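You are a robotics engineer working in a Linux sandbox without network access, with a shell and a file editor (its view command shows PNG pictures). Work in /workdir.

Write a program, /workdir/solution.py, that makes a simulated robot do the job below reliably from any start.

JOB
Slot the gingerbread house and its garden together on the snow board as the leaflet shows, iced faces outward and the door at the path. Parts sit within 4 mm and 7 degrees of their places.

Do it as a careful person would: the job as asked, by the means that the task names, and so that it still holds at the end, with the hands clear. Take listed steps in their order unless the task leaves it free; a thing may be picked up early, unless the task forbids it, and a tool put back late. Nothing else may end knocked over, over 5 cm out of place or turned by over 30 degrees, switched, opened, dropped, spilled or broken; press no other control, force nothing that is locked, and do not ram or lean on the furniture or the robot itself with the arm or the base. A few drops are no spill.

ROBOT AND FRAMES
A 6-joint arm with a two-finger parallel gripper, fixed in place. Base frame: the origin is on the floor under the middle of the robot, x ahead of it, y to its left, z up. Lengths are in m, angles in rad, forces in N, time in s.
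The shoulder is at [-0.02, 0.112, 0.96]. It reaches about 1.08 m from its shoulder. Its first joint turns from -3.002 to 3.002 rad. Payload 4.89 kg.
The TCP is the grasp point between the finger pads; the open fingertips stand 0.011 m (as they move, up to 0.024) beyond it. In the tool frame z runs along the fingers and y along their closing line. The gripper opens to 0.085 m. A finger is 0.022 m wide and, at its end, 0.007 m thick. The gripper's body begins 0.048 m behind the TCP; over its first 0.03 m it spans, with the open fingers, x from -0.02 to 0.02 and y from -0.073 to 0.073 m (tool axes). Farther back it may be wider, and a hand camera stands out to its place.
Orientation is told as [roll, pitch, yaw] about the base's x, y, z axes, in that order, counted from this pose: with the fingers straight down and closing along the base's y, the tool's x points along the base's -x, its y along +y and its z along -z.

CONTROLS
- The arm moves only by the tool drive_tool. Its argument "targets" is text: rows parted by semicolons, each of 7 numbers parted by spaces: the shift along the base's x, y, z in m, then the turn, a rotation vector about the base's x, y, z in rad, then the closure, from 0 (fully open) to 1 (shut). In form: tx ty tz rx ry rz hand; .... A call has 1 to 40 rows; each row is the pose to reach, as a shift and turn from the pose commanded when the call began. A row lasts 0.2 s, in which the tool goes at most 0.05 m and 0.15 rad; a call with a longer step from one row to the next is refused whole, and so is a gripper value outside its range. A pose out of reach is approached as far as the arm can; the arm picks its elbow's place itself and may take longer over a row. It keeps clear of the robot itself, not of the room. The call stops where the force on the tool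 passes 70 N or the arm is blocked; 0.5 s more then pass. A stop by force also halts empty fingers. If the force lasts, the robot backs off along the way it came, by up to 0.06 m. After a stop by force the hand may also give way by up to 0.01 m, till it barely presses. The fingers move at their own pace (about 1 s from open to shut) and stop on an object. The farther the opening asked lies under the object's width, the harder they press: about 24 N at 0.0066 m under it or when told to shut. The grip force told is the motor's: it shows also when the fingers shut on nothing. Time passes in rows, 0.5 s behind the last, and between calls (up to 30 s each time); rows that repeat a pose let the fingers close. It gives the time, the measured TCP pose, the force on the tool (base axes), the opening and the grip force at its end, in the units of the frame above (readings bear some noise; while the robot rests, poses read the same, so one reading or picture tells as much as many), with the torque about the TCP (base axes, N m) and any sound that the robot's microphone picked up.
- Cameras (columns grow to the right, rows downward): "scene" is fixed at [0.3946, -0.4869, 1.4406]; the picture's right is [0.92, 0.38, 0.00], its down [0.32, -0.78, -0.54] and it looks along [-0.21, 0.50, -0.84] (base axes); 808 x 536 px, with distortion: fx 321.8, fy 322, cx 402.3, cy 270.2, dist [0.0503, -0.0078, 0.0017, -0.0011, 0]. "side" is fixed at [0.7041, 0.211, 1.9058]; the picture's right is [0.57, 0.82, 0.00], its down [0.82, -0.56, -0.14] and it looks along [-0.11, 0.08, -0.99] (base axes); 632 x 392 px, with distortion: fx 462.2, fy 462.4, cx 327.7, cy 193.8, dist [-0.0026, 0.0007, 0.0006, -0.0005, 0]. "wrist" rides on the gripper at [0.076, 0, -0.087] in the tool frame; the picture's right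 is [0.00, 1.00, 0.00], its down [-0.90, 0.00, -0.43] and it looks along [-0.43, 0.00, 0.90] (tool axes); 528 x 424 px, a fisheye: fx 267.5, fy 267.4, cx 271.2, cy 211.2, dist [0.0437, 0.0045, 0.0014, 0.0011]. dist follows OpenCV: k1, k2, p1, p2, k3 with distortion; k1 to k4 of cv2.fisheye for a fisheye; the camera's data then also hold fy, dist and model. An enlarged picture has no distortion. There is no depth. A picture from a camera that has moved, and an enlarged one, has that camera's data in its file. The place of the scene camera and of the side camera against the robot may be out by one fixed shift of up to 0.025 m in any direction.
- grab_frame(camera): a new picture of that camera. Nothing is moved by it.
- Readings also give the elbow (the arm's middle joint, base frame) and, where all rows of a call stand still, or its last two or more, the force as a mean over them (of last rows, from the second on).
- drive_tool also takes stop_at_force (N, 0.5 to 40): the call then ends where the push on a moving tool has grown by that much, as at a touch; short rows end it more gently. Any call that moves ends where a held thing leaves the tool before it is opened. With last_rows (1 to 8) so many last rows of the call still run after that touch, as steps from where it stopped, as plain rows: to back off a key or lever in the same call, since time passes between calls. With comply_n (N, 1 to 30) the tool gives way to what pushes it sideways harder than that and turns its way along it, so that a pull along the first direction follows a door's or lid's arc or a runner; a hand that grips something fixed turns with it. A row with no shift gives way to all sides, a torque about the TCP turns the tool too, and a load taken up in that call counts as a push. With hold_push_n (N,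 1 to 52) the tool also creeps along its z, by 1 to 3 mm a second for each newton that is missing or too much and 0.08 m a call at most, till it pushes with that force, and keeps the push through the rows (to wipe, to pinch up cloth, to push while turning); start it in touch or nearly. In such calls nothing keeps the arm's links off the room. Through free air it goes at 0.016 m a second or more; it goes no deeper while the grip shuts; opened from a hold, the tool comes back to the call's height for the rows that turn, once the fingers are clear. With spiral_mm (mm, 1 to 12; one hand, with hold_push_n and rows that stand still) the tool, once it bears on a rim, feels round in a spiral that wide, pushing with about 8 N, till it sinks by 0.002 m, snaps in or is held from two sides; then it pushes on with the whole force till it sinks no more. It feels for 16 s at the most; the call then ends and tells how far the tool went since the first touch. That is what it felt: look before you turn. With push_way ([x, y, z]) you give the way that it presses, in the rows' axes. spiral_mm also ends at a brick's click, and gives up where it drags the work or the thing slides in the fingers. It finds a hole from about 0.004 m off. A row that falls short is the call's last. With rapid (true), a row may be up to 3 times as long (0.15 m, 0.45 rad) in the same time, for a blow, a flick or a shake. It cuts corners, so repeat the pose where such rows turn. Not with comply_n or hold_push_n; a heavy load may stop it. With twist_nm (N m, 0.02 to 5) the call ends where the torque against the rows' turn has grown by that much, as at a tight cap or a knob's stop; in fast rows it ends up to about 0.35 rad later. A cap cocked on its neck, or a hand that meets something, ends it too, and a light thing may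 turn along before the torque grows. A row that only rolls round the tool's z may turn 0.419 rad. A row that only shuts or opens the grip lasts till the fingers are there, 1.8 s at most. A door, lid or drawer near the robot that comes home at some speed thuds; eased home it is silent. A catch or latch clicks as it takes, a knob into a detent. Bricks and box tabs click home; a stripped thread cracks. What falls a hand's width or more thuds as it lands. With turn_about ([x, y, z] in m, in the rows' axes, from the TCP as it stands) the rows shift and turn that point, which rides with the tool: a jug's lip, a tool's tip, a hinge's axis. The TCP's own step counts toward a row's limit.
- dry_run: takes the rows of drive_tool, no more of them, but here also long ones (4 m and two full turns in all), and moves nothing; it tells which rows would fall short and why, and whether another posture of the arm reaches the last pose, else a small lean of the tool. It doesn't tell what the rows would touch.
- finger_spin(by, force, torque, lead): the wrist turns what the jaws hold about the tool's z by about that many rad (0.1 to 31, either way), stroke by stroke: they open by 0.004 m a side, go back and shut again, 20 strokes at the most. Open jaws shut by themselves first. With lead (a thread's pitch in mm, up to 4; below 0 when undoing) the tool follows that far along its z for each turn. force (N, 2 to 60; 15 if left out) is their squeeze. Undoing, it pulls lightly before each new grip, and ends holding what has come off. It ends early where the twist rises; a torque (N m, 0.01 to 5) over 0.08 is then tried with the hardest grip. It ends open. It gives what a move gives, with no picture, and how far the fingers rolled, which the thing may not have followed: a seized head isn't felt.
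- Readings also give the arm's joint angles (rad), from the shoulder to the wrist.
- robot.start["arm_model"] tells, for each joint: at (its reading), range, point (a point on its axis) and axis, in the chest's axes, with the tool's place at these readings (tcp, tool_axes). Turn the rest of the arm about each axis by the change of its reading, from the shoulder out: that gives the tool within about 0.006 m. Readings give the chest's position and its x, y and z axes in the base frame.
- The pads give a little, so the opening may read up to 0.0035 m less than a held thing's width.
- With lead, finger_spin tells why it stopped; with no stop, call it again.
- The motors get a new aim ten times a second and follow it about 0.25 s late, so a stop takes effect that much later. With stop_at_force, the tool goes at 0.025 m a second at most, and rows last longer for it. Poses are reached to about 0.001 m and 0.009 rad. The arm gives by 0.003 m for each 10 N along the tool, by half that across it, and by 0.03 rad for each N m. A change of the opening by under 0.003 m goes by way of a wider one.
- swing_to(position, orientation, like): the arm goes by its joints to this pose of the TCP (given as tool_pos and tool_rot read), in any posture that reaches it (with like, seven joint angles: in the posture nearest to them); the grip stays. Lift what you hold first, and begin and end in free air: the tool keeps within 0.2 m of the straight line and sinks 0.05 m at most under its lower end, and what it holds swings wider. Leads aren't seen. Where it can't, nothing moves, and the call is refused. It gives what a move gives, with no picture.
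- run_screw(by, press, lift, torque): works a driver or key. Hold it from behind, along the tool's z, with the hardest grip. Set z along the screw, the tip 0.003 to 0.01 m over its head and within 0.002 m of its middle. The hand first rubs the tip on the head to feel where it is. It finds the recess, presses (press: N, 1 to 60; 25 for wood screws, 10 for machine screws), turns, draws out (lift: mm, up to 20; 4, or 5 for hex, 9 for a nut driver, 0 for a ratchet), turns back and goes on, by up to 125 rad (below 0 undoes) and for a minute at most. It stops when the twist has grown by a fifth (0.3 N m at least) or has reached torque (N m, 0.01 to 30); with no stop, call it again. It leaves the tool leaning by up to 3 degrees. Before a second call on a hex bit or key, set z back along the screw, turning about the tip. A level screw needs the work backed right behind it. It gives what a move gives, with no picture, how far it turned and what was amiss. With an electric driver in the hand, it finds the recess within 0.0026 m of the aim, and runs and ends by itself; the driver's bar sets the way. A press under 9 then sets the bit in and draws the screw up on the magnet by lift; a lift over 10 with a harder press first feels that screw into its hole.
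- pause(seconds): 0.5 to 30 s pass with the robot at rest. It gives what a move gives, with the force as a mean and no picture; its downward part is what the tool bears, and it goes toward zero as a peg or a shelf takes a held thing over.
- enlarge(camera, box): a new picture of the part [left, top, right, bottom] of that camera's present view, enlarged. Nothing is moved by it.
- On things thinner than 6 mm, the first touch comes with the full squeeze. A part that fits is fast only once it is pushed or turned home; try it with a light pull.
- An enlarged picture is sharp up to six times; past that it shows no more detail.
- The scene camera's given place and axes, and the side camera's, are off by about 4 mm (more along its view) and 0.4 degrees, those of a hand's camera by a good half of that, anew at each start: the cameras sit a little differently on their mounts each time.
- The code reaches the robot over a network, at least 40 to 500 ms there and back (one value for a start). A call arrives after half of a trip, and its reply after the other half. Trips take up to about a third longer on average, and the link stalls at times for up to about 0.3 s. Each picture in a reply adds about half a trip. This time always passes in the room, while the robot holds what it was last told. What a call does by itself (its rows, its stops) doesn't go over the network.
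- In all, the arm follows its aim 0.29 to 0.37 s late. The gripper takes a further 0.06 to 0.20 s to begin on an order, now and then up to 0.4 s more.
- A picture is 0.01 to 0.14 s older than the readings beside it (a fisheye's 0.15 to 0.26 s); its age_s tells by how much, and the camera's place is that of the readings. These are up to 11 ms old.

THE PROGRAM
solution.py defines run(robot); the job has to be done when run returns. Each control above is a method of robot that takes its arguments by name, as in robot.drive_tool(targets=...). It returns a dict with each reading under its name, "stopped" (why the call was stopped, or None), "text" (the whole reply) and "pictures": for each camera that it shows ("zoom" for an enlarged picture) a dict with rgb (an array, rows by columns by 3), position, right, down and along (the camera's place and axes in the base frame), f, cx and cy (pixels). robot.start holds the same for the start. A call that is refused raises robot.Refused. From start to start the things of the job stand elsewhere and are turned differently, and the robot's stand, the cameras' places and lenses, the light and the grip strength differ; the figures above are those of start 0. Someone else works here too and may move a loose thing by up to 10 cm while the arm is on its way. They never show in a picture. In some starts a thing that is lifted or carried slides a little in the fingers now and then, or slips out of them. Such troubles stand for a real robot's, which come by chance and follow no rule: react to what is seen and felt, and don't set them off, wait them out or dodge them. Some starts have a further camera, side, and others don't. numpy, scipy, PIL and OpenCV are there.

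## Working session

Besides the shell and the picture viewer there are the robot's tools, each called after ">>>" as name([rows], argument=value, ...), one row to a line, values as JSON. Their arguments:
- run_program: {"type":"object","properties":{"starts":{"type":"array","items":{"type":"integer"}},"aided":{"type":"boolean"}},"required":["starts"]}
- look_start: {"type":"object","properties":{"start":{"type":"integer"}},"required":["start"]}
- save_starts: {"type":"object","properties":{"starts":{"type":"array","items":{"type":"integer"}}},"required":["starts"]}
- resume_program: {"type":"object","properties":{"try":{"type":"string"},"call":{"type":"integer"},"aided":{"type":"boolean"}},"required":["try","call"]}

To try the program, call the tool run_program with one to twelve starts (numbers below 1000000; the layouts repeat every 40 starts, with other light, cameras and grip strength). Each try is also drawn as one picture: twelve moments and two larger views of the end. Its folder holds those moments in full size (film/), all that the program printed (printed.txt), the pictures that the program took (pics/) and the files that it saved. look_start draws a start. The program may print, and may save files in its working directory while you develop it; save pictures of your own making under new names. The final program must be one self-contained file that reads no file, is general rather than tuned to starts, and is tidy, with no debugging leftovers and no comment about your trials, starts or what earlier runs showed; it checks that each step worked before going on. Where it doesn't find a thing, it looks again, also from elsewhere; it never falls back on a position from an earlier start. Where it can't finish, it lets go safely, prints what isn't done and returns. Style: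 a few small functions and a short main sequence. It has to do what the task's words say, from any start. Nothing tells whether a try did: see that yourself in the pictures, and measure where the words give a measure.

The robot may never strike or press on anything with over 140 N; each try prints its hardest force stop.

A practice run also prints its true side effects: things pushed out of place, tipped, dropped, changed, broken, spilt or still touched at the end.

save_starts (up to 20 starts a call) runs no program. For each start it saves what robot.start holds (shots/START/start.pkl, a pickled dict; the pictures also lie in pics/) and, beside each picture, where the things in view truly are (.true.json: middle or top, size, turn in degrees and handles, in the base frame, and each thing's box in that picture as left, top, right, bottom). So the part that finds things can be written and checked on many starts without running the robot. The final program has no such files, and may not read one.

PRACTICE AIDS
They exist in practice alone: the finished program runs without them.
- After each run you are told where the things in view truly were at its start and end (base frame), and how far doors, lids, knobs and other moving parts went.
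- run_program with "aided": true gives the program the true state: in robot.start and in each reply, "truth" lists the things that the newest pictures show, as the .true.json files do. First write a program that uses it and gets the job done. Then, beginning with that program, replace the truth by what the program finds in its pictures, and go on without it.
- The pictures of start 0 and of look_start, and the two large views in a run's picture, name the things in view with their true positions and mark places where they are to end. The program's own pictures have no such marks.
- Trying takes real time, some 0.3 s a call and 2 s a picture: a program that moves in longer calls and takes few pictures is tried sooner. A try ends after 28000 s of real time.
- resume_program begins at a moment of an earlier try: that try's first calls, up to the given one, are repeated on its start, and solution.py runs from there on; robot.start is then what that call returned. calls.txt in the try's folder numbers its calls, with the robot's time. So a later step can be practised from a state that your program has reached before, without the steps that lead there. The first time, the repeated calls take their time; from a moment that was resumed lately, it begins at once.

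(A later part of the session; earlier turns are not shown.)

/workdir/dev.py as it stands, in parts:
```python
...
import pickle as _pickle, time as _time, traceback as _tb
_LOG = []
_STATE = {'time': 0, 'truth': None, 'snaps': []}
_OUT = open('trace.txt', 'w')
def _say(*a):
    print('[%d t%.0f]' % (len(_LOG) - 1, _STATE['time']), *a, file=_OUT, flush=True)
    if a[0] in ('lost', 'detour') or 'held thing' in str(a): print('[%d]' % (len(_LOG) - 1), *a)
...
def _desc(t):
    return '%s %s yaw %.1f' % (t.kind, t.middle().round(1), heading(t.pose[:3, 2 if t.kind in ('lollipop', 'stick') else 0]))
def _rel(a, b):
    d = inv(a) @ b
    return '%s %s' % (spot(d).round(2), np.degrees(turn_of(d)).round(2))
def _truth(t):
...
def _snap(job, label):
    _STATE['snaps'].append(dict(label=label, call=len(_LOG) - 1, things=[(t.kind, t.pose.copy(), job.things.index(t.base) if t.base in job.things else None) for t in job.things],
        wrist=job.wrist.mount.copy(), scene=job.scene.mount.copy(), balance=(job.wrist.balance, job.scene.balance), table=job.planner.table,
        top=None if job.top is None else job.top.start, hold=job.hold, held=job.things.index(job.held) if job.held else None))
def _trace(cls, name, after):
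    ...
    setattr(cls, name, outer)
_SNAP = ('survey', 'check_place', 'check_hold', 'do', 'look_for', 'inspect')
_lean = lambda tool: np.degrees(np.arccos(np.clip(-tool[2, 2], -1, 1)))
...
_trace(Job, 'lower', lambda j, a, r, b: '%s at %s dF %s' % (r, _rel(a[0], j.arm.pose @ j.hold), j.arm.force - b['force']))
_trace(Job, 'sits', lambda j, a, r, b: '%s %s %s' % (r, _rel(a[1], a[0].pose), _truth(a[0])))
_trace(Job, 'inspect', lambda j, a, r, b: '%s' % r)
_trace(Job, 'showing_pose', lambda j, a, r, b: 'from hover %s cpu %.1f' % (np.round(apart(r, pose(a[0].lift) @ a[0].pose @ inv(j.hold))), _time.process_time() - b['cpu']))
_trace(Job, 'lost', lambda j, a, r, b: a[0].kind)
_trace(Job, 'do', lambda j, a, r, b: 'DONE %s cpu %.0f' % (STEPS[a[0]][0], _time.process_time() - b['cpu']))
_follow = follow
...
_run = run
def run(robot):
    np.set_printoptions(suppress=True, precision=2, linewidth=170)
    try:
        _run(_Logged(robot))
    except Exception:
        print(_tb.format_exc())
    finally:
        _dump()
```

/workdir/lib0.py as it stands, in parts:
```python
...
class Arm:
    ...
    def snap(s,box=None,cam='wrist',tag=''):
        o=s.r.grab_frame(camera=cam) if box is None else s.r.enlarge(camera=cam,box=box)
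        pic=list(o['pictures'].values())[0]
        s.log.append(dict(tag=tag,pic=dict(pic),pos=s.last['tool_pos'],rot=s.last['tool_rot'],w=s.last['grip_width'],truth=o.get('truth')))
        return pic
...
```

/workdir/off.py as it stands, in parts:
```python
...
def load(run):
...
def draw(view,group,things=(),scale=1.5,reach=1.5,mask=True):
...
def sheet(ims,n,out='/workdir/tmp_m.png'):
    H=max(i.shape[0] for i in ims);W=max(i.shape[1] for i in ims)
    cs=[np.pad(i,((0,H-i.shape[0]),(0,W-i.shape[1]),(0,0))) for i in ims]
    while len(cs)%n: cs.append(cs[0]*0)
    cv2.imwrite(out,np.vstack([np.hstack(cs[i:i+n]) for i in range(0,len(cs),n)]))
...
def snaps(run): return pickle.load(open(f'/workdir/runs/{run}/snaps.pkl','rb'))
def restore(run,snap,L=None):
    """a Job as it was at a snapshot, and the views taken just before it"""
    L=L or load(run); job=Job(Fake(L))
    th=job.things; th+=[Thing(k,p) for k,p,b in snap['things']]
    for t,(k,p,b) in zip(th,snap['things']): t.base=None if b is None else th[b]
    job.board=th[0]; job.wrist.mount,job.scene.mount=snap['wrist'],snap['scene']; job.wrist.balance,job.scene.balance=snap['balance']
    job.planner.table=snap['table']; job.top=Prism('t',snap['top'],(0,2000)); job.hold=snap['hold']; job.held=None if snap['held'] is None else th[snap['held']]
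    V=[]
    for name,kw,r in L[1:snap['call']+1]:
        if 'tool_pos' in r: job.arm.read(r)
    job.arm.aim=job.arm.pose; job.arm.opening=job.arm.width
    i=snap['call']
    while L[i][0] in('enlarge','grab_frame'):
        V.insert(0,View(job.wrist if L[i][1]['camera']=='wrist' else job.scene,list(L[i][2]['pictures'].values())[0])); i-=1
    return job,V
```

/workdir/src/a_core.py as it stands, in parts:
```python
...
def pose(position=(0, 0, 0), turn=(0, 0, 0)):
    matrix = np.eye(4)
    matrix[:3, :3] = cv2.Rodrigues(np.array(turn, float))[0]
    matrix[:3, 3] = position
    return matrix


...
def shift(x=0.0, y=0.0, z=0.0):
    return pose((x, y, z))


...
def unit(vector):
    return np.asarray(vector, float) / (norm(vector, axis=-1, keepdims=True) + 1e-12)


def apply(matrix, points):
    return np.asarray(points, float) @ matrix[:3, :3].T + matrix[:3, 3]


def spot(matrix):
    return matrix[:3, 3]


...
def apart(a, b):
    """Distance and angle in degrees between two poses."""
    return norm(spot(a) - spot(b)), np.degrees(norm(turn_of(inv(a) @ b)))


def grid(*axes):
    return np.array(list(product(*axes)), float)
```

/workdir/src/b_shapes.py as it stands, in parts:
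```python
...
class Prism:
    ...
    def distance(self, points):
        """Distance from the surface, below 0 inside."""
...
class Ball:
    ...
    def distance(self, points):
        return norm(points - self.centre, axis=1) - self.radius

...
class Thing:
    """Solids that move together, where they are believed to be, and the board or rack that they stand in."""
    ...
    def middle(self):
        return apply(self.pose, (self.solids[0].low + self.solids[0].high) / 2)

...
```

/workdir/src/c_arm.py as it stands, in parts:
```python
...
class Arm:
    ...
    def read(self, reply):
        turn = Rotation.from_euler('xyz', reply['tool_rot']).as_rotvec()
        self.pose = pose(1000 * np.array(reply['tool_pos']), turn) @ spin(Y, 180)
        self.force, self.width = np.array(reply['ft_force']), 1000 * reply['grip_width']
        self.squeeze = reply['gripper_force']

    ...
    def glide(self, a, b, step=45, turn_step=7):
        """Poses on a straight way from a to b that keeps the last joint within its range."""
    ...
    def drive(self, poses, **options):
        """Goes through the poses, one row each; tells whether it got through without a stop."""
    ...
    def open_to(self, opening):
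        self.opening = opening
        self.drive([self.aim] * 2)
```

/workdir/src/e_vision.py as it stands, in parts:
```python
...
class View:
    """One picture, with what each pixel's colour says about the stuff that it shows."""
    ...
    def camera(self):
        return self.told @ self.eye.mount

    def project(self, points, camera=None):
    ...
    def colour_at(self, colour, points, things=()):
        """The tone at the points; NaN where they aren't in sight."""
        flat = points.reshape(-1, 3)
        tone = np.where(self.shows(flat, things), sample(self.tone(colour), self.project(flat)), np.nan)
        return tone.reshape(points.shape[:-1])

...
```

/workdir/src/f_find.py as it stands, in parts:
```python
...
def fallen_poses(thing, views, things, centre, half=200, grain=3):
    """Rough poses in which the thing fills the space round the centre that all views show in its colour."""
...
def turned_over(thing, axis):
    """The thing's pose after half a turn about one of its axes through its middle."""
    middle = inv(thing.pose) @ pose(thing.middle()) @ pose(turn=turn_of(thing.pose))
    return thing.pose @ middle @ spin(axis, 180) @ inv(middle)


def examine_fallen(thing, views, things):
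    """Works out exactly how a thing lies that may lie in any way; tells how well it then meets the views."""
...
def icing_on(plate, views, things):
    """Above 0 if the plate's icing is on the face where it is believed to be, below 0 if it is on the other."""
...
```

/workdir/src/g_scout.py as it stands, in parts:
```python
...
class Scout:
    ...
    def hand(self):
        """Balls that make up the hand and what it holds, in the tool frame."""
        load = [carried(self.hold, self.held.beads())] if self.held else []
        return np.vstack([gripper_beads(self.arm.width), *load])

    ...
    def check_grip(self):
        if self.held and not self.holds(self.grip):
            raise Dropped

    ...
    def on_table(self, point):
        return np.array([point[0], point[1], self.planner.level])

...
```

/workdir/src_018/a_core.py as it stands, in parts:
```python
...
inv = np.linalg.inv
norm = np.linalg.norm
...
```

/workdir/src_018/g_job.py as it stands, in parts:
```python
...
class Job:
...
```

```bash
cd /workdir && cat src/h_job.py
```

```text
# ---------------------------------------------------------------- the job

HOME = shift(*HOUSE)
GROOVE, SLOT, TAB = (11, 11, (1.2, 0.7)), (32, 66, (1.5, 1.5)), (11.5, 11.5, (1.5, 1.2))
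HOLE, LAID = (11, 11, (1.5, 1.5)), (0, 4, (1, 1))
STEPS = (
    [('wall', HOME @ spin(Z, side) @ shift(0, -42, -SUNK) @ STAND, GROOVE) for side in (-90, 90)]
    + [(kind, HOME @ spin(Z, side) @ shift(0, -47.2) @ STAND, SLOT)
       for kind, side in (('window gable', 180), ('door gable', 0))]
    + [('roof', HOME @ spin(Z, side) @ shift(z=112) @ spin(Y, 45) @ shift(48.4), TAB) for side in (180, 0)]
    + [('stick', HOME @ shift(z=118.8) @ STAND, LAID),
       ('forked fir', shift(*FIR_GROOVE, -SUNK) @ STAND, GROOVE),
       ('pointed fir', shift(*FIR_GROOVE) @ spin(Z, 90) @ STAND, SLOT)]
    + [('lollipop', shift(*at, 46 - SUNK), HOLE) for at in HOLES]
    + [('fence', shift(*at, -SUNK) @ STAND, GROOVE) for at in FENCE_GROOVES])
TURNABLE = {'stick': [spin(Y, 180)], 'forked fir': [spin(Y, 180)], 'pointed fir': [spin(Y, 180)],
            'lollipop': [spin(Z, angle) for angle in range(15, 360, 15)]}
INTO_CORNER = shift(0.7, 0.7) @ spin(unit((-1, 1, 0)), 2)  # resting there, a lollipop stays nearly upright
OVERHANG_FROM = {'wall': 49, 'window gable': 72, 'door gable': 72}
TRIES = [(0, 0), (0, 0), (0, 1), (0, -1), (1, 0), (-1, 0), (0, 0), (1, 1), (-1, -1), (-1, 1), (1, -1), (0, 2), (0, -2)]


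def off_by(thing, goal):
    """Distance of the thing's middle and angle in degrees from the goal."""
    middle, angle = apply(inv(thing.pose), thing.middle()), apart(thing.pose, goal)[1]
    if thing.kind in ('lollipop', 'stick'):
        middle, angle = -18.5 * Z * (thing.kind == 'lollipop'), np.degrees(np.arccos(min(thing.pose[:3, 2] @ goal[:3, 2], 1)))
    return norm(apply(thing.pose, middle) - apply(goal, middle)), angle


def sits(thing, goal, within):
    """Whether the thing is that near the goal, and that many degrees and a half more."""
    return np.less(off_by(thing, goal), (within, 1.5 * within)).all()


class Job(Scout):
    """Takes the things to their seats."""

    def __init__(self, robot):
        super().__init__(robot)
        self.done = {}

    def seats(self, step):
        kind, goal, joint = step
        return [Seat(self.board, goal @ turn, *joint) for turn in [np.eye(4)] + TURNABLE.get(kind, [])]

    def parking(self, thing):
        """Free places where the thing can be put down to be taken anew: in a rack, over the table's edge or on it."""
        if thing.kind in LOOSE_KINDS:
            resting = {'roof': np.eye(4), 'stick': shift(z=6) @ STAND, 'lollipop': shift(z=9) @ spin(Y, 81)}[thing.kind]
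            spots = sorted(grid(range(-480, 481, 40), range(42, 400, 40)), key=norm)
            seats = [Seat(self.table, shift(*at) @ spin(Z, yaw) @ resting, *LAID) for at in spots
                     if self.top.distance(apply(self.table.pose, [(*at, 0)]))[0] < -35
                     for yaw in (-90, 90, 0, 180, -45, -135)]
        else:
            row = shift(0, RACK_ROWS[thing.kind.split()[-1]], -SUNK) @ STAND
            seats = [Seat(rack, row @ spin(Y, turn), *GROOVE)
                     for rack in self.things if rack.kind == 'rack' for turn in (0, 180)]
            seats += [Seat(self.table, shift(x, OVERHANG_FROM[thing.kind], 3.5) @ spin(axis, 180), *LAID)
                      for x in sorted(range(-500, 501, 25), key=abs) for axis in (X, Z) if thing.kind in OVERHANG_FROM]
        for seat in seats:
            beads = carried(seat.pose, thing.beads())
            if min(other.gap(beads, 10) for other in self.others(thing) if other is not seat.base) > 9:
                yield seat

    def direct(self, thing, step):
        """A grip that serves from where the thing is to its seat in the step, with that seat; or None."""
        choices = grips(thing)
        if thing.kind == 'lollipop':
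            choices = [grip._replace(cost=grip.cost + 3 * abs(grip.tool[2, 1]))
                       for grip in choices if grip.tool[2, 0] < 0.1 - 0.5 * (thing.pose[2, 2] < 0.9)]
        return self.planner.transfer(thing, self.planner.picks(thing, choices), self.seats(step))

    def detour(self, thing, step):
        """A grip and a place for parking, if possible one from where the thing can go on to its seat; or None."""
        picks, where, lift, fallback = self.planner.picks(thing, grips(thing)), thing.pose, thing.lift, None
        for seat in islice(self.parking(thing), 90 if picks else 0):
            plan = self.planner.transfer(thing, picks, [seat])
            thing.pose, thing.lift = seat.pose, seat.lift
            onward = plan and self.direct(thing, step)
            thing.pose, thing.lift = where, lift
            if onward:
                return plan
            fallback = fallback or plan
        return fallback

    def play(self):
        """How far the held thing is likely to be off in the fingers, along and about the tool's axes."""
        wobble = 1.5 if self.held.kind == 'lollipop' else 0.1 if self.grip.width < 15 else 0.5
        return np.array([0.6, 0.15, 0.6, wobble, max(wobble, 0.5), wobble])

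    def showing_poses(self, seat):
        """Poses near the seat in which the cameras see how the held thing sits in the fingers, the best first."""
        hover = pose(seat.lift) @ seat.pose @ inv(self.hold)
        spots = [self.on_board(*at, 70) for at in ((0, -50), (90, 0), (-90, 0), (0, -170))]
        upright = self.arm.rolled(spot(hover), -Z, self.arm.posture(hover).roll)
        tools = [pose(at) @ spin(Z, turn) @ pose(turn=turn_of(like))
                 for like, turns in ((hover, (0, 45, -45, 90, -90)), (upright, range(0, 360, 45)))
                 for turn in turns for at in [spot(hover) + 70 * Z] + spots]
        poorer = []
        for tool in [hover] + tools:
            thing = Thing(self.held.kind, tool @ self.hold)
            if tool is hover or self.planner.gap([tool], self.hand(), self.held) >= ROOM < self.arm.posture(tool).slack:
                eyes = [spot(tool @ CAMERA)] + [spot(self.scene.whole.camera())] * self.scene_works
                contours = [in_sight(thing, eye, self.others(self.held), self.arm.beads(tool)) for eye in eyes]
                poorer.append((doubt(thing, contours, tool @ PADS, 5 * self.play()), tool))
                if poorer[-1][0] < 0.55:
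                    yield poorer.pop()[1]
        yield from (tool for _, tool in sorted(poorer, key=lambda option: option[0]))

    def check_place(self, thing):
        """Refines the thing's pose from where the hand is now; tells whether the thing is still there."""
        view = self.wrist.look(apply(self.arm.pose, (15, 0, HOVER + 25)), 50 if thing.kind == 'lollipop' else 90)
        if thing.base is None:
            return examine(thing, [view], self.things) > 0.4
        self.track(thing.base, view)
        return fit([thing], [view], self.things, (0.5, 0.1, 0.5, 0.3, 0.1, 0.3)).share > 0.3

    def close_on(self, thing, grip):
        """Shuts the fingers, gently on the brittle firs; tells whether they hold the thing."""
        self.arm.open_to(grip.width - (3.5 if 'fir' in thing.kind else 5))
        return self.holds(grip)

    def pick(self, thing, grip):
        """Takes the thing and lifts it clear; tells whether that worked."""
        expected = thing.pose @ grip.tool
        if not self.travel(expected @ shift(z=-HOVER), grip.opening):
            raise Trouble('there is no free way to the %s' % thing.kind)
        believed = thing.pose
        if not self.check_place(thing):
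            thing.pose = believed
            self.lost(thing)
            return False
        tool = thing.pose @ grip.tool
        if thing.kind == 'lollipop':
            tool = pose(spot(thing.pose) - spot(believed)) @ expected
        if apart(tool, expected)[0] > 5 or off_by(thing, believed)[1] > 8:
            return False
        self.arm.move(tool @ shift(z=-FINGERTIP), step=15)
        self.arm.settle(tool @ shift(z=-FINGERTIP), within=1)
        if self.arm.move(tool, step=5, stop_at_force=8) or apart(self.arm.pose, tool)[0] < 2:
            self.arm.settle(tool, within=0.9)
            if self.close_on(thing, grip):
                miss = inv(self.arm.pose) @ tool
                self.hold = pose(spot(miss) * (1, 0, 1), turn_of(miss) * Y) @ inv(tool) @ thing.pose
                self.held, self.grip, thing.base = thing, grip, None
                self.arm.move(pose(thing.lift) @ tool, step=6)
                self.check_grip()
                return True
        self.arm.open_to(grip.opening)
        self.arm.move(tool @ shift(z=-HOVER), step=10)
        self.lost(thing)
        return False

    def lost(self, thing, guesses=()):
        """Finds the thing again: in its base if that was moved, else wherever it lies."""
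        base = thing.base
        if base:
            self.check_base(base)
        self.things.remove(thing)
        try:
            self.relocate(thing, guesses)
        finally:
            self.things.append(thing)

    def check_hold(self, base, shown):
        """Measures how the thing sits in the fingers now, and where the base is; gives the share of it that is met.

        Only in a showing pose is it searched for in all the ways in which it can have turned.
        """
        thing, loose = self.held, self.play()
        thing.pose = self.arm.pose @ self.hold
        views = [self.wrist.look(apply(self.arm.pose, (20, 0, 50)), 60 if thing.kind == 'lollipop' else 80)]
        views += [self.scene.look(thing.middle(), 100)] if self.scene_works else []
        tool = views[0].tool
        thing.pose = tool @ self.hold
        self.track(base, views[0])
        ranges = (6, 0, 14, 15 * loose[3], 25, 15 * loose[5]) if shown else (1, 0, 14, 0, 0, 0)
        share = follow([thing], views, self.things, tool @ PADS, loose if shown else np.minimum(loose, 0.4), ranges)
        self.hold = inv(tool) @ thing.pose
        return share

    def lower(self, goal, up, heights, force):
        """Lowers the held thing through these heights over its goal; tells whether it met nothing."""
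        before = self.arm.force
        rows = [pose(up * height) @ goal @ inv(self.hold) for height in [*heights, heights[-1], heights[-1]]]
        through = self.arm.drive(rows, stop_at_force=2 * force)
        self.check_grip()
        return through and (self.arm.force - before) @ up < force

    def insert(self, seat, offset):
        """One try to feel the held thing into its seat; tells whether it sits there."""
        thing, up, along = self.held, seat.up, seat.pose[:3, 0]
        force = 1.5 if 'fir' in thing.kind else 2.5
        goal = pose(offset[0] * seat.slack[0] * along + offset[1] * seat.slack[1] * np.cross(up, along)) @ seat.pose
        above = pose(up * (seat.clear + 3)) @ goal @ inv(self.hold)
        entered = self.arm.move(above, step=5, stop_at_force=6)
        self.check_grip()
        if entered:
            self.arm.settle(above, apply(self.hold, (0, 0, -46 * (thing.kind == 'lollipop'))), 0.4)
            heights = [*np.arange(seat.clear + 2, seat.clear - 3, -1), *np.arange(seat.clear - 3, seat.rim + 3, -4),
                       *np.arange(min(seat.rim + 3, seat.clear - 3), max(seat.rim - 4, 0), -1)]
            entered = not seat.rim or self.lower(goal, up, heights, force)
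        if entered:
            if thing.kind == 'lollipop' and seat.rim:
                tip = seat.base.pose @ pose(apply(seat.local, (0, 0, -46)))
                goal = tip @ INTO_CORNER @ inv(tip) @ goal
            self.lower(goal, up, [*np.arange(seat.rim - 4, 3, -3), 3, 2, 1, 0.2], 2 * force)
            self.check_hold(seat.base, False)
            if sits(thing, seat.pose, 3.2):
                return True
        self.arm.move(pose(seat.lift) @ goal @ inv(self.hold), step=8)
        self.check_grip()
        return False

    def let_go(self, seat):
        thing, self.held = self.held, None
        thing.pose, thing.lift = seat.pose, seat.lift
        thing.base = None if seat.base is self.table else seat.base
        self.arm.open_to(self.grip.opening)
        self.arm.move(self.arm.aim @ shift(z=-HOVER), step=12)

    def workable(self, seats):
        """The best of the seats for the held thing as it now sits in the fingers, or None."""
        self.held.pose = self.arm.aim @ self.hold
        plan = self.planner.transfer(self.held, [self.grip._replace(tool=inv(self.hold))], seats, -1)
        return plan and plan[1]

    def put(self, seat, spares=()):
        """Takes the held thing to the seat or an equal spare, feels it in and lets go; tells whether that worked."""
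        for offset in TRIES:
            if not any(self.travel(tool) for tool in self.showing_poses(seat)):
                return False
            self.check_hold(seat.base, True)
            seat = self.workable([seat]) or self.workable(spares)
            if seat is None:
                return False
            hover = pose(seat.lift) @ seat.pose @ inv(self.hold)
            if max(apart(self.arm.aim, hover)) > 15:
                if not self.travel(hover):
                    return False
                self.check_hold(seat.base, False)
            if self.insert(seat, offset):
                self.let_go(seat)
                return True
        return False

    def put_aside(self):
        """Parks the held thing; tells whether that worked."""
        seats = (seat for seat in self.parking(self.held) if self.workable([seat]))
        return any(self.put(seat) for seat in islice(seats, 2))

    def inspect(self, thing, step):
        """Tells whether the thing sits as the step wants it, as seen from two or three sides."""
        seat = min(self.seats(step), key=lambda seat: apart(seat.pose, thing.pose)[1])
        if not sits(thing, seat.pose, 10):
            return False
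        about, loose, ranges = {
            'lollipop': (seat.pose @ shift(z=-40), (0.3, 0.3, 0.3, 4, 4, 0.01), (0, 0, 6, 10, 10, 0)),
            'stick': (seat.pose, (1, 1, 2, 1, 1, 0.01), (1, 1, 14, 0, 0, 0)),
        }.get(thing.kind, (seat.pose, (1, 1, 1, 2, 1, 1), (8, 8, 3, 6, 0, 12)))
        thing.pose, thing.base, thing.lift, share = seat.pose, self.board, seat.lift, 0
        for views in self.views_of(thing, seat.pose[:3, 2]):
            if len(views) > 1:
                thing.pose = seat.pose
                share = follow([thing], views, self.things, about, loose, ranges)
                if share > 0.5 and sits(thing, seat.pose, 3.3):
                    return True
        if share < 0.4:
            thing.base = None
            self.lost(thing)
        return False

    def move(self, thing, step):
        """Takes the thing to its seat or, where no grip serves for that, to a place on the way."""
        plan, spares = self.direct(thing, step), self.seats(step)
        if plan is None:
            plan, spares = self.detour(thing, step), []
        if plan is None:
            raise Trouble('the %s cannot be taken where it is' % thing.kind)
        try:
            if self.pick(thing, plan[0]) and not self.put(plan[1], spares):
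                if not self.put_aside():
                    raise Trouble('the %s does not go into its place' % thing.kind)
                self.check_base(self.board)
        except Dropped:
            self.held, thing.pose = None, self.arm.pose @ self.hold
            self.arm.move(self.arm.aim @ shift(z=-HOVER), step=10)
            self.lost(thing, [plan[1].pose])

    def next_thing(self, kind):
        """The leftmost of the unplaced things of that kind."""
        self.look_for(kind)
        found = [thing for thing in self.things if thing.kind == kind and thing not in self.done.values()]
        if not found:
            raise Trouble('no %s was found' % kind)
        return min(found, key=lambda thing: apply(inv(self.board.pose), thing.middle())[0])

    def do(self, number):
        """Does the step, or does it again if its thing no longer sits."""
        step = STEPS[number]
        thing = self.done.pop(number, None) or self.next_thing(step[0])
        for _ in range(12):
            if self.inspect(thing, step):
                self.done[number] = thing
                return
            self.move(thing, step)
        raise Trouble('the %s could not be put in its place' % step[0])

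    def give_up(self):
        """Sets down what is held, in a free place if it can, and takes the hand clear."""
        with suppress(Trouble, Dropped):
            if self.held:
                self.put_aside()
        if self.held:
            self.arm.move(shift(z=self.planner.level - self.arm.aim[2, 3]) @ self.arm.aim, step=5, stop_at_force=3)
            self.arm.open_to(self.grip.opening)
        self.arm.move(self.arm.aim @ shift(z=-HOVER), step=10)


def run(robot):
    job = Job(robot)
    try:
        job.survey()
        for number in range(len(STEPS)):
            job.do(number)
        for number, (kind, _, _) in enumerate(STEPS):
            if kind in ('stick', 'pointed fir', 'lollipop'):
                job.do(number)
    except (Trouble, robot.Refused) as trouble:
        job.give_up()
        print('Stopped, because %s.' % trouble)
        print('Not done:', ', '.join(step[0] for number, step in enumerate(STEPS) if number not in job.done))
```

```bash
cd /workdir && cat ed.py v1.py v2.py t16.py t20.py; ls runs | tail -30; python - <<'E'
import re
s=open('dev.py').read()
s=s.replace("table=job.planner.table,","table=job.table.pose.copy(), scene_works=job.scene_works,")
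s=s.replace("""_trace(Job, 'sits', lambda j, a, r, b: '%s %s %s' % (r, _rel(a[1], a[0].pose), _truth(a[0])))
""","""_sits = sits
def sits(thing, goal, within):
    r = _sits(thing, goal, within)
    if within < 9: _say('sits', r, _rel(goal, thing.pose), _truth(thing))
    return r
""")
s=s.replace("""_trace(Job, 'showing_pose', lambda j, a, r, b: 'from hover %s cpu %.1f' % (np.round(apart(r, pose(a[0].lift) @ a[0].pose @ inv(j.hold))), _time.process_time() - b['cpu']))
_trace(Job, 'lost', lambda j, a, r, b: a[0].kind)
""","""_showing = Job.showing_poses
def _showing_poses(self, seat):
    t = _time.process_time()
    for tool in _showing(self, seat):
        _say('showing_pose from hover', np.round(apart(tool, pose(seat.lift) @ seat.pose @ inv(self.hold))), 'cpu %.1f' % (_time.process_time() - t))
        yield tool
Job.showing_poses = _showing_poses
_trace(Job, 'lost', lambda j, a, r, b: 'found %s z-axis %s y-axis %s %s cpu %.0f' % (_desc(a[0]), a[0].pose[:3, 2], a[0].pose[:3, 1], _truth(a[0]), _time.process_time() - b['cpu']))
_trace(Job, 'confirm', lambda j, a, r, b: '%s %s %s' % (r, _desc(a[0]), _truth(a[0])))
_trace(Job, 'put', lambda j, a, r, b: '%s on %s' % (r, a[0].base.kind))
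_trace(Job, 'check_base', lambda j, a, r, b: 'moved %s' % _rel(b['pose'], a[0].pose))
_travel = Job.travel
_DROPS = {}
def _travel_dev(self, target, opening=None):
    plan = _DROPS.get(self.held.kind) if self.held else None
    if plan and plan[0] > 0:
        plan[0] -= 1
    elif plan and not plan[2]:
        way = self.planner.way(self.arm.aim, target, self.hand(), self.held)
        if way:
            poses = [self.arm.aim]
            for w in way: poses += self.arm.glide(poses[-1], w)
            self.arm.drive(poses[1:max(2, int(plan[1] * len(poses)))])
            keep = self.arm.opening
            _say('held thing FORCED DROP', self.held.kind, spot(self.arm.pose))
            self.arm.open_to(self.grip.width + 20); self.arm.open_to(keep); plan[2] = True
            self.check_grip()
    r = _travel(self, target, opening)
    if not r: _say('travel NO WAY to', spot(target).round(), 'from', spot(self.arm.aim).round())
    return r
Job.travel = _travel_dev
""")
s=s.replace("_SNAP = ('survey', 'check_place', 'check_hold', 'do', 'look_for', 'inspect')","_SNAP = ('survey', 'check_place', 'check_hold', 'do', 'look_for', 'inspect', 'lost', 'confirm', 'direct')")
s=s.replace("""    try:
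        _run(_Logged""","""    if _FORCE:
        chance = np.random.default_rng(int(robot.start['pictures']['wrist']['rgb'].sum()))
        for kind in chance.choice(_FORCE, min(_FORCE_COUNT, len(_FORCE)), replace=False):
            _DROPS[str(kind)] = [int(chance.integers(2)) if kind in ('wall', 'roof', 'lollipop', 'fence') else 0, chance.uniform(0.1, 1.05), False]
        print('drops', _DROPS)
    try:
        _run(_Logged""")
s=s.replace("_LOG = []\n","_FORCE, _FORCE_COUNT = [], 1\n_LOG = []\n",1)
open('dev.py','w').write(s)
s=open('off.py').read()
s=s.replace("job.planner.table=snap['table'];","job.scene_works=snap.get('scene_works',True)\n    if np.ndim(snap['table']): job.table.pose=snap['table']\n    else: job.table.pose=job.board.pose@shift(0,-210,-16)\n   ")
open('off.py','w').write(s)
E
./build.sh dev.py; sed -n '/def restore/,$p' off.py
```

```text
def sub(f,a,b):
    f='/workdir/src/'+f+'.py'
    s=open(f).read(); assert s.count(a)==1,(f,a,s.count(a)); open(f,'w').write(s.replace(a,b))
def redo(f,name,text):
    """replaces the function or method of that name"""
    import re
    f='/workdir/src/'+f+'.py'; s=open(f).read()
    m=re.findall(r'^( *)def %s\('%name,s,re.M); assert len(m)==1,(name,m)
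    start=re.search(r'^ *def %s\('%name,s,re.M).start()
    end=re.search(r'\n\n+ {0,%d}\S|\n*\Z'%len(m[0]),s[start:]).start()+start
    open(f,'w').write(s[:start]+text.strip('\n')+s[end:])
# draws the beliefs over the pictures of the snapshots at the given calls: v1.py run call call ...
exec(open('off.py').read())
run=sys.argv[1]; L=load(run); ims=[]
for c in map(int,sys.argv[2:]):
    sn=[s for s in snaps(run) if s['call']==c][-1]; job,V=restore(run,sn,L)
    for v in V:
        near=[t for t in job.things if t.kind not in('leaflet',) and norm(t.middle()-spot(job.arm.pose))<170]
        ims.append(draw(v,near,job.things,scale=620/v.rgb.shape[1]))
sheet(ims,min(len(ims),2 if len(ims)==4 else 3))
# the held thing as it was believed before a check_hold: v2.py run:call ...
exec(open('off.py').read())
ims=[]
for a in sys.argv[1:]:
    run,c=a.split(':'); L=load(run); S=snaps(run); i=[k for k,s in enumerate(S) if s['call']==int(c)][-1]
    job,V=restore(run,S[i],L); t=job.held
    if S[i-1]['label']=='check_hold': t.pose=V[0].tool@S[i-1]['hold']
    for v in V: ims.append(draw(v,[t],job.things,scale=520/v.rgb.shape[1]))
sheet(ims,2 if len(ims)<5 else 4 if len(ims)>6 else 3)
exec(open('off.py').read())
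L=pickle.load(open('runs/%s/log.pkl'%sys.argv[1],'rb'))
for i,(n,kw,r) in enumerate(L):
    if n=='drive_tool' and int(sys.argv[2])<=i<=int(sys.argv[3]):
        print(i,len(kw['targets'].split(';')),np.round(1000*np.array(r['tool_pos']),1),np.round(r['tool_rot'],2), 'w %.1f sq %.1f'%(1000*r['grip_width'],r['gripper_force']),r['ft_force'], kw['targets'].split(';')[-1], [l for l in r['text'].split('\n') if 'crash' in l or 'sound' in l], (r['stopped'] or '')[:80])
exec(open('off.py').read())
L=pickle.load(open('runs/%s/log.pkl'%sys.argv[1],'rb'))
for c in map(int,sys.argv[3:]):
    T=L[c][2].get('truth'); T=T['things'] if isinstance(T,dict) else T
    for x in T:
        if sys.argv[2] in x['name']: print(c,x)
013_start0
013_start1
013_start2
013_start4
013_start5
013_start6
013_start7
013_start8
014_start0
014_start1
014_start7
015_start0
015_start1
015_start7
016_start0
016_start1
016_start4
016_start7
017_start1
017_start7
018_start10
018_start11
018_start12
018_start13
018_start2
018_start3
018_start5
018_start6
018_start8
018_start9
1764 solution.py
def restore(run,snap,L=None):
    """a Job as it was at a snapshot, and the views taken just before it"""
    L=L or load(run); job=Job(Fake(L))
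    th=job.things; th+=[Thing(k,p) for k,p,b in snap['things']]
    for t,(k,p,b) in zip(th,snap['things']): t.base=None if b is None else th[b]
    job.board=th[0]; job.wrist.mount,job.scene.mount=snap['wrist'],snap['scene']; job.wrist.balance,job.scene.balance=snap['balance']
    job.scene_works=snap.get('scene_works',True)
    if np.ndim(snap['table']): job.table.pose=snap['table']
    else: job.table.pose=job.board.pose@shift(0,-210,-16)
    job.top=Prism('t',snap['top'],(0,2000)); job.hold=snap['hold']; job.held=None if snap['held'] is None else th[snap['held']]
    V=[]
    for name,kw,r in L[1:snap['call']+1]:
        if 'tool_pos' in r: job.arm.read(r)
    job.arm.aim=job.arm.pose; job.arm.opening=job.arm.width
    i=snap['call']
    while L[i][0] in('enlarge','grab_frame'):
        V.insert(0,View(job.wrist if L[i][1]['camera']=='wrist' else job.scene,list(L[i][2]['pictures'].values())[0])); i-=1
    return job,V
```

```bash
cd /workdir && for r in 018_start2 018_start3; do echo == $r; tail -12 runs/$r/trace.txt | cut -c1-220; tail -32 runs/$r/calls.txt | cut -c1-70 | awk '{printf "%s | ", $0} END{print ""}' | cut -c1-1500; done
```

```text
== 018_start2
    roof [ 700.8 -276.6  743.4] yaw -31.1
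    roof [583.8 642.1 743.7] yaw 40.7
    stick [559.6 -98.5 755.3] yaw -77.1
    rest [559.6 -98.5 741.9] yaw -77.1
    lollipop [575.2   1.5 749.2] yaw -21.4
    lollipop [775.4 461.8 749.6] yaw -92.6
[29 t39] direct wall [660.9 453.2 782. ] yaw -82.2: lean 0>0 cpu 0.2
[32 t75] check_place True moved [-0.02 -0.01  0.05] [ 0.12 -0.12  0.21] belief-true [-0.2  0.4 -0. ] tilt 0
[36 t82] close_on True width 6.7 squeeze 20.6 force [-1.1  0.1  0.3]
[37 t84] showing_pose from hover [164.   0.] cpu 0.8
[40 t90] check_hold met 0.90 moved [ 0.03 -0.11  0.19] [-0.04 -0.07 -0.06] w 6.7 sq 20.2 belief-true [ 0.4  0.5 -0.1] tilt 0
[41 t93] drive_tool STOPPED row 7: the held thing left the tool; the commande [] [-0.1, -0.2, -0.4]
19 29.1 s enlarge | 20 31.4 s drive_tool | 21 31.5 s grab_frame | 22 31.7 s enlarge | 23 35.9 s drive_tool | 24 36.0 s grab_frame | 25 36.2 s enlarge | 26 36.5 s enlarge | 27 38.8 s drive_tool | 28 38.9 s grab_frame | 29 39.2 s enlarge | 30 71.0 s drive_tool | 31 74.8 s drive_tool | 32 74.9 s enlarge | 33 76.7 s drive_tool | 34 77.8 s drive_tool | 35 79.8 s drive_tool | 36 82.1 s drive_tool | 37 84.1 s drive_tool | 38 89.9 s drive_tool | 39 90.0 s enlarge | 40 90.3 s enlarge | 41 92.8 s drive_tool | 42 95.0 s drive_tool | 43 96.4 s drive_tool | 44 98.6 s drive_tool | 45 98.7 s grab_frame | 46 102.5 s drive_tool | 47 102.8 s grab_frame | 48 107.0 s drive_tool | 49 110.0 s drive_tool | 50 110.1 s grab_frame | 
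== 018_start3
[150 t349] lower True at [0.74 0.02 7.51] [ 0.05 -0.19 -0.07] dF [ 0.1 -1.3  1. ]
[151 t352] lower True at [ 0.38  0.32 -0.48] [ 0.05 -0.19 -0.07] dF [-0.9  0.8 -0.6]
[153 t352] check_hold met 0.81 moved [-0.13 -0.17 -0.16] [ 0.03  0.09 -0.01] w 18.4 sq 21.9 belief-true [ 1.  -1.1 -0.3] tilt 45
[153 t352] sits True [-0.05 -0.01 -0.86] [ 0.06 -0.19 -0.08] belief-true [ 1.  -1.1 -0.3] tilt 45
[158 t365] sits True [ 0.59  0.76 -1.89] [ 0.35 -0.3  -0.04] belief-true [ 0.3 -1.3 -0.5] tilt 45
[158 t365] inspect True
[158 t365] do DONE roof cpu 8
[158 t365] direct roof [ 832.1 -281.2  743.9] yaw -144.7: lean 0>45 cpu 2.6
[161 t375] check_place True moved [ 0.12  0.35 -0.32] [-0.03  0.03 -0.15] belief-true [ 0.2 -0.6  0.1] tilt 0
[165 t384] close_on True width 18.4 squeeze 21.6 force [0.7 0.2 0.4]
[166 t386] showing_pose from hover [72. 45.] cpu 0.8
[167 t391] drive_tool STOPPED row 11: the held thing left the tool; the command [] [0.3, 0.7, -0.1]
145 339.2 s drive_tool | 146 339.6 s enlarge | 147 340.4 s enlarge | 148 344.7 s drive_tool | 149 346.2 s drive_tool | 150 348.9 s drive_tool | 151 351.6 s drive_tool | 152 352.1 s enlarge | 153 352.9 s enlarge | 154 356.7 s drive_tool | 155 358.9 s drive_tool | 156 362.7 s drive_tool | 157 365.1 s drive_tool | 158 365.5 s enlarge | 159 371.0 s drive_tool | 160 375.0 s drive_tool | 161 375.4 s enlarge | 162 377.6 s drive_tool | 163 379.1 s drive_tool | 164 381.4 s drive_tool | 165 384.2 s drive_tool | 166 386.5 s drive_tool | 167 390.7 s drive_tool | 168 393.2 s drive_tool | 169 395.7 s drive_tool | 170 398.2 s drive_tool | 171 398.7 s grab_frame | 172 402.9 s drive_tool | 173 403.4 s grab_frame | 174 408.0 s drive_tool | 175 411.3 s drive_tool | 176 411.8 s grab_frame | 
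```

```bash
cd /workdir && cat > t28.py <<'E'
exec(open('off.py').read())
ims=[]
for run,calls in (('018_start2',(45,47,50)),('018_start3',(171,173,176))):
    L=load(run); S=snaps(run); sn=S[-1]
    job,_=restore(run,sn,L)
    V=[]
    for c in calls:
        for name,kw,r in L[1:c+1]:
            if 'tool_pos' in r: job.arm.read(r)
        V.append(View(job.wrist,L[c][2]['pictures']['wrist']))
    stop=[i for i,l in enumerate(L) if l[2].get('stopped') and 'left' in l[2]['stopped']][0]
    centre=job.on_table(1000*np.array(L[stop][2]['tool_pos']))
    thing=job.held or min([t for t in job.things if t.kind=='roof' and t.base is None],key=lambda t:t.pose[1,3])
    others=job.others(thing)
    t0=time.process_time()
    rough=[Thing(thing.kind,w) for w in fallen_poses(thing,V,others,centre)]
    print(run,thing.kind,centre,'cpu',time.process_time()-t0)
    rivals=rough+[Thing(thing.kind, turned_over(f, axis)) for f in rough for axis in ((X, Y, Z) if thing.kind == 'roof' else [Z])]
    for r in rough: print('  rough',r.middle(),r.pose[:3,2],r.pose[:3,1])
    M=[examine_fallen(r,V,others) for r in rivals]
    for m,r in zip(M,rivals): print('  ',np.round(m,2),r.middle(),r.pose[:3,2],r.pose[:3,1])
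    print('cpu',time.process_time()-t0)
    m,best=max(zip(M,rivals),key=lambda p:p[0].hits*p[0].share)
    T=L[calls[-1]][2]['truth']; T=T['things'] if isinstance(T,dict) else T
    print([ (x['name'],x['centre'],x['tilt']) for x in T if thing.kind in x['name']])
    if thing.kind=='wall': print('icing',icing_on(best,V,others))
    ims+=[draw(v,[best],others,scale=1.1) for v in V]
sheet(ims,3)
E
python t28.py
```

```text
018_start2 wall [722.4  264.2  739.86] cpu 10.427861383
  rough [688.7  167.01 762.24] [ 0.01 -0.11  0.99] [0.   0.99 0.11]
  rough [688.21 166.95 759.46] [-0.02  0.08 -1.  ] [0.   1.   0.08]
  rough [688.69 167.58 762.29] [-0.01  0.11 -0.99] [0.   0.99 0.11]
   [  0.92 732.  ] [688.79 167.56 759.84] [ 0.   -0.01  1.  ] [-0.01  1.    0.01]
   [  0.92 733.  ] [688.79 167.56 759.83] [-0.    0.01 -1.  ] [-0.01  1.    0.01]
   [  0.92 733.  ] [688.79 167.56 759.84] [-0.    0.01 -1.  ] [-0.01  1.    0.01]
   [  0.7 537. ] [688.84 167.53 759.88] [ 0.   -0.01  1.  ] [ 0.01 -1.   -0.01]
   [  0.69 536.  ] [688.84 167.53 759.85] [-0.    0.01 -1.  ] [ 0.01 -1.   -0.01]
   [  0.69 537.  ] [688.84 167.53 759.88] [-0.    0.01 -1.  ] [ 0.01 -1.   -0.01]
cpu 12.772316015
[('gingerbread side wall', [0.689, 0.167, 0.759], 90), ('gingerbread side wall', [0.754, -0.062, 0.782], 0)]
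icing 181.45287157434103
018_start3 roof [809.2  -83.5  739.99] cpu 9.239984408000002
  rough [809.26 -74.58 757.16] [0.26 0.   0.97] [-0.96  0.08  0.26]
  rough [809.22 -74.76 757.46] [-0.27 -0.01 -0.96] [-0.96  0.09  0.27]
  rough [808.85 -73.46 757.62] [-0.25 -0.03 -0.97] [-0.96  0.09  0.25]
   [  0.4 537. ] [808.88 -73.95 757.97] [0.21 0.01 0.98] [-0.97  0.11  0.21]
   [  0.66 494.  ] [808.82 -74.33 758.44] [-0.21  0.   -0.98] [-0.97  0.11  0.2 ]
   [  0.66 491.  ] [808.82 -74.31 758.43] [-0.21 -0.   -0.98] [-0.97  0.11  0.2 ]
   [  0.66 490.  ] [808.83 -74.33 758.44] [-0.21  0.   -0.98] [ 0.97 -0.11 -0.2 ]
   [  0.65 488.  ] [808.83 -74.33 758.44] [-0.21  0.   -0.98] [-0.97  0.11  0.2 ]
   [  0.72 970.  ] [808.88 -73.98 757.73] [0.21 0.01 0.98] [ 0.97 -0.11 -0.2 ]
   [  0.72 969.  ] [808.88 -73.98 757.74] [0.21 0.01 0.98] [ 0.97 -0.11 -0.2 ]
   [  0.4 541. ] [808.87 -73.95 757.97] [0.21 0.01 0.98] [-0.97  0.11  0.21]
   [  0.66 494.  ] [808.83 -74.33 758.44] [-0.21  0.   -0.98] [ 0.97 -0.11 -0.2 ]
   [  0.72 969.  ] [808.88 -73.98 757.74] [0.21 0.01 0.98] [ 0.97 -0.11 -0.2 ]
   [  0.4 544. ] [808.87 -73.96 757.96] [0.21 0.01 0.98] [-0.97  0.11  0.21]
   [  0.66 490.  ] [808.82 -74.31 758.43] [-0.21 -0.   -0.98] [ 0.97 -0.11 -0.2 ]
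cpu 16.242053847
[('gingerbread roof panel', [0.773, 0.216, 0.841], 45), ('gingerbread roof panel', [0.811, -0.075, 0.766], 12)]
```

View /workdir/tmp_m.png

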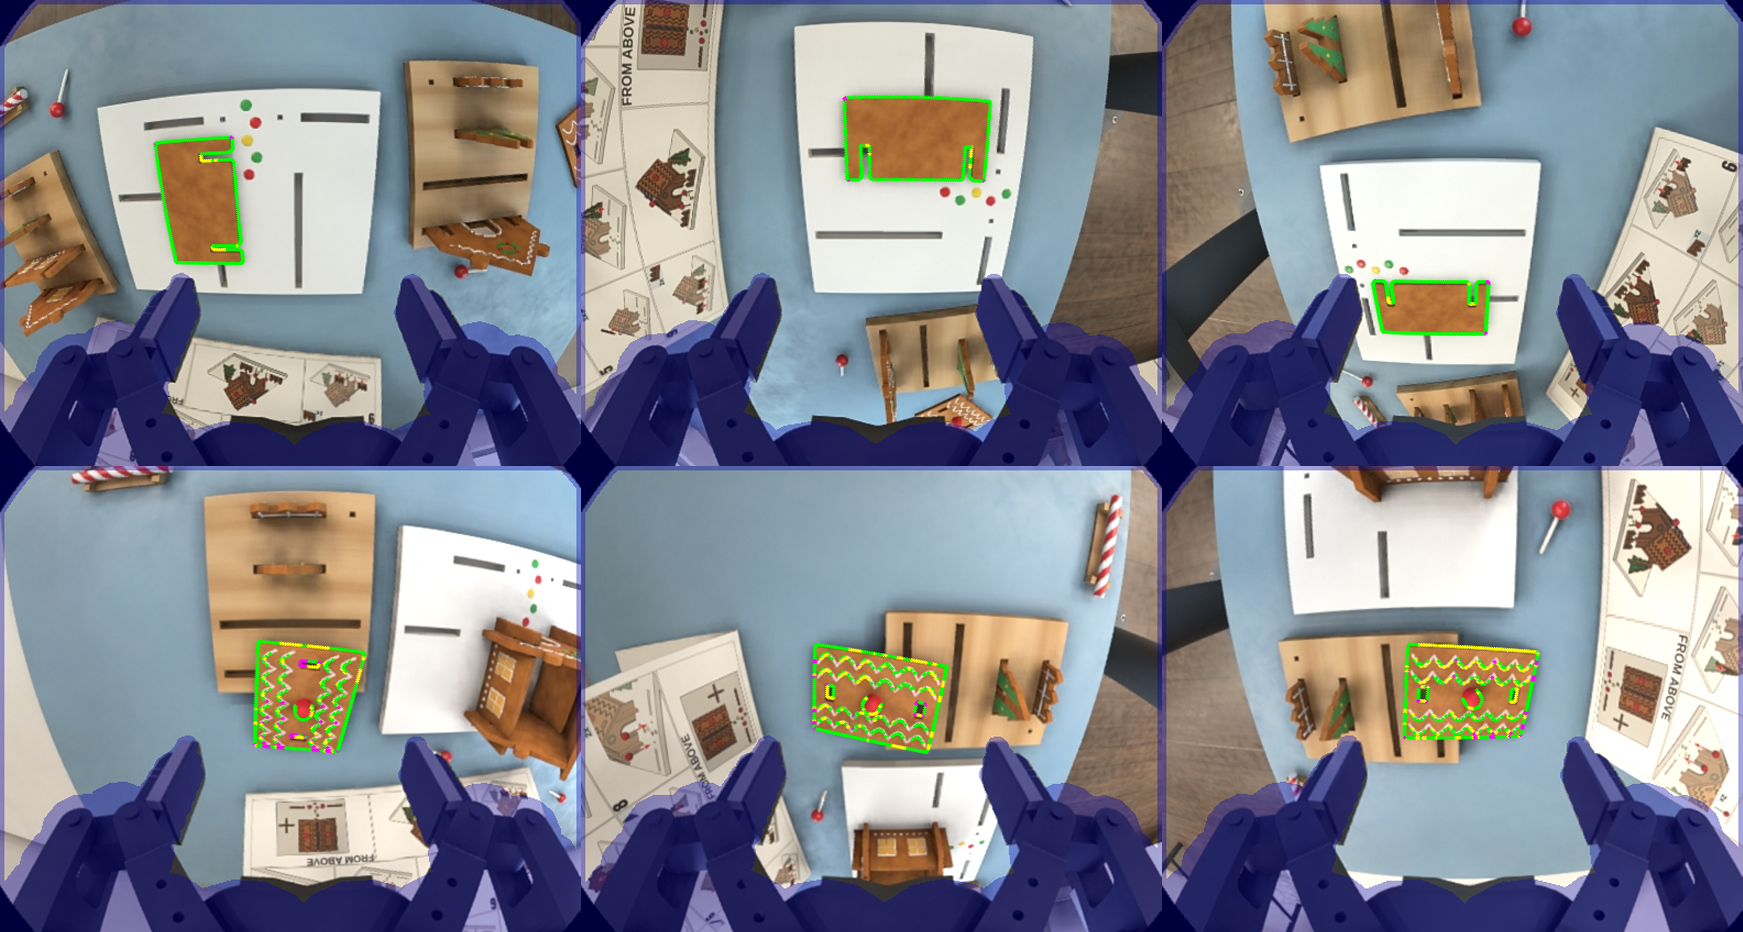

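```bash
cd /workdir && cat > t29.py <<'E'
exec(open('off.py').read())
import collections
R=collections.defaultdict(list)
for run in ('018_start6','018_start8','018_start9','018_start10','018_start12'):
    L=load(run); S=snaps(run)
    for sn in S:
        if sn['label'] not in('inspect','check_place'): continue
        job,V=restore(run,sn,L)
        for view in V:
          if view.eye.name!='wrist': continue
          for plate in job.things:
            if plate.kind in FACE_HOLDS and norm(plate.middle()-spot(view.camera()))<330:
                solid=plate.solids[0]
                face = grid(*[np.arange(low, high, 1.3) for low, high in zip(solid.low[:2], solid.high)], [0])
                face = face[solid.distance(face) < -3]
                side = unit(spot(view.camera()) - plate.middle()) @ plate.pose[:3, 2]
                if abs(side)<0.35: continue
                plain = view.colour_at('biscuit', apply(plate.pose, face + np.sign(side) * 4 * Z), job.others(plate))
                if np.mean(~np.isnan(plain))>0.6: R[plate.kind,side>0].append(round(float(np.nanmean(plain)),3))
for k in sorted(R): print(k,sorted(R[k]))
E
python t29.py
```

```text
('door gable', np.False_) [0.991, 0.994, 0.994, 0.995, 0.999]
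('fence', np.False_) [0.318, 0.352, 0.382, 0.475, 0.544, 0.569, 0.574, 0.583, 0.59, 0.632]
('fence', np.True_) [0.645, 0.672, 0.676, 0.683, 0.686, 0.693, 0.706, 0.709, 0.712, 0.72]
('wall', np.False_) [0.888, 0.894, 0.933, 0.939, 0.954, 0.975, 0.975, 0.994, 0.994, 0.996]
('wall', np.True_) [0.469, 0.495, 0.531, 0.544, 0.559]
('window gable', np.False_) [1.0, 1.0, 1.0, 1.0, 1.0]
('window gable', np.True_) [0.703, 0.725, 0.727, 0.733, 0.758]
```

```bash
cd /workdir && cat > t30.py <<'E'
exec(open('off.py').read())
ims={True:[],False:[]}
for run in ('018_start6','018_start8'):
    L=load(run); S=snaps(run)
    for sn in S:
        if sn['label'] not in('inspect','check_place'): continue
        job,V=restore(run,sn,L)
        for view in V:
          if view.eye.name!='wrist': continue
          for plate in job.things:
            if plate.kind=='fence' and norm(plate.middle()-spot(view.camera()))<330:
                side = unit(spot(view.camera()) - plate.middle()) @ plate.pose[:3, 2]
                c=view.project(plate.middle()).astype(int)
                if abs(side)>0.35 and c.min()>110 and (c<np.array(view.rgb.shape[1::-1])-110).all():
                    ims[side>0].append(cv2.resize(view.picture['rgb'][c[1]-110:c[1]+110,c[0]-110:c[0]+110,::-1],(330,330)))
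print({k:len(v) for k,v in ims.items()})
sheet(ims[True][:3]+ims[False][:3],3)
E
python t30.py
```

```text
{True: 4, False: 0}
```

View /workdir/tmp_m.png

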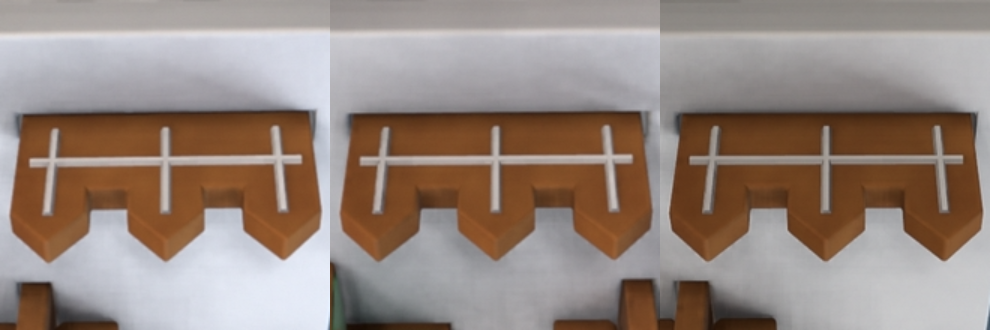

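```bash
cd /workdir && sed -i "s/if abs(side)>0.35 and c.min()>110 and (c<np.array(view.rgb.shape\[1::-1\])-110).all():/if abs(side)>0.3 and c.min()>10 and (c<np.array(view.rgb.shape[1::-1])-10).all():/; s/view.picture\['rgb'\]\[c\[1\]-110:c\[1\]+110,c\[0\]-110:c\[0\]+110,::-1\]/np.pad(view.picture['rgb'],((110,110),(110,110),(0,0)))[c[1]:c[1]+220,c[0]:c[0]+220,::-1]/; s/ims\[True\]\[:3\]+ims\[False\]\[:3\]/ims[False][:6]/" t30.py && python t30.py
```

```text
{True: 5, False: 4}
```

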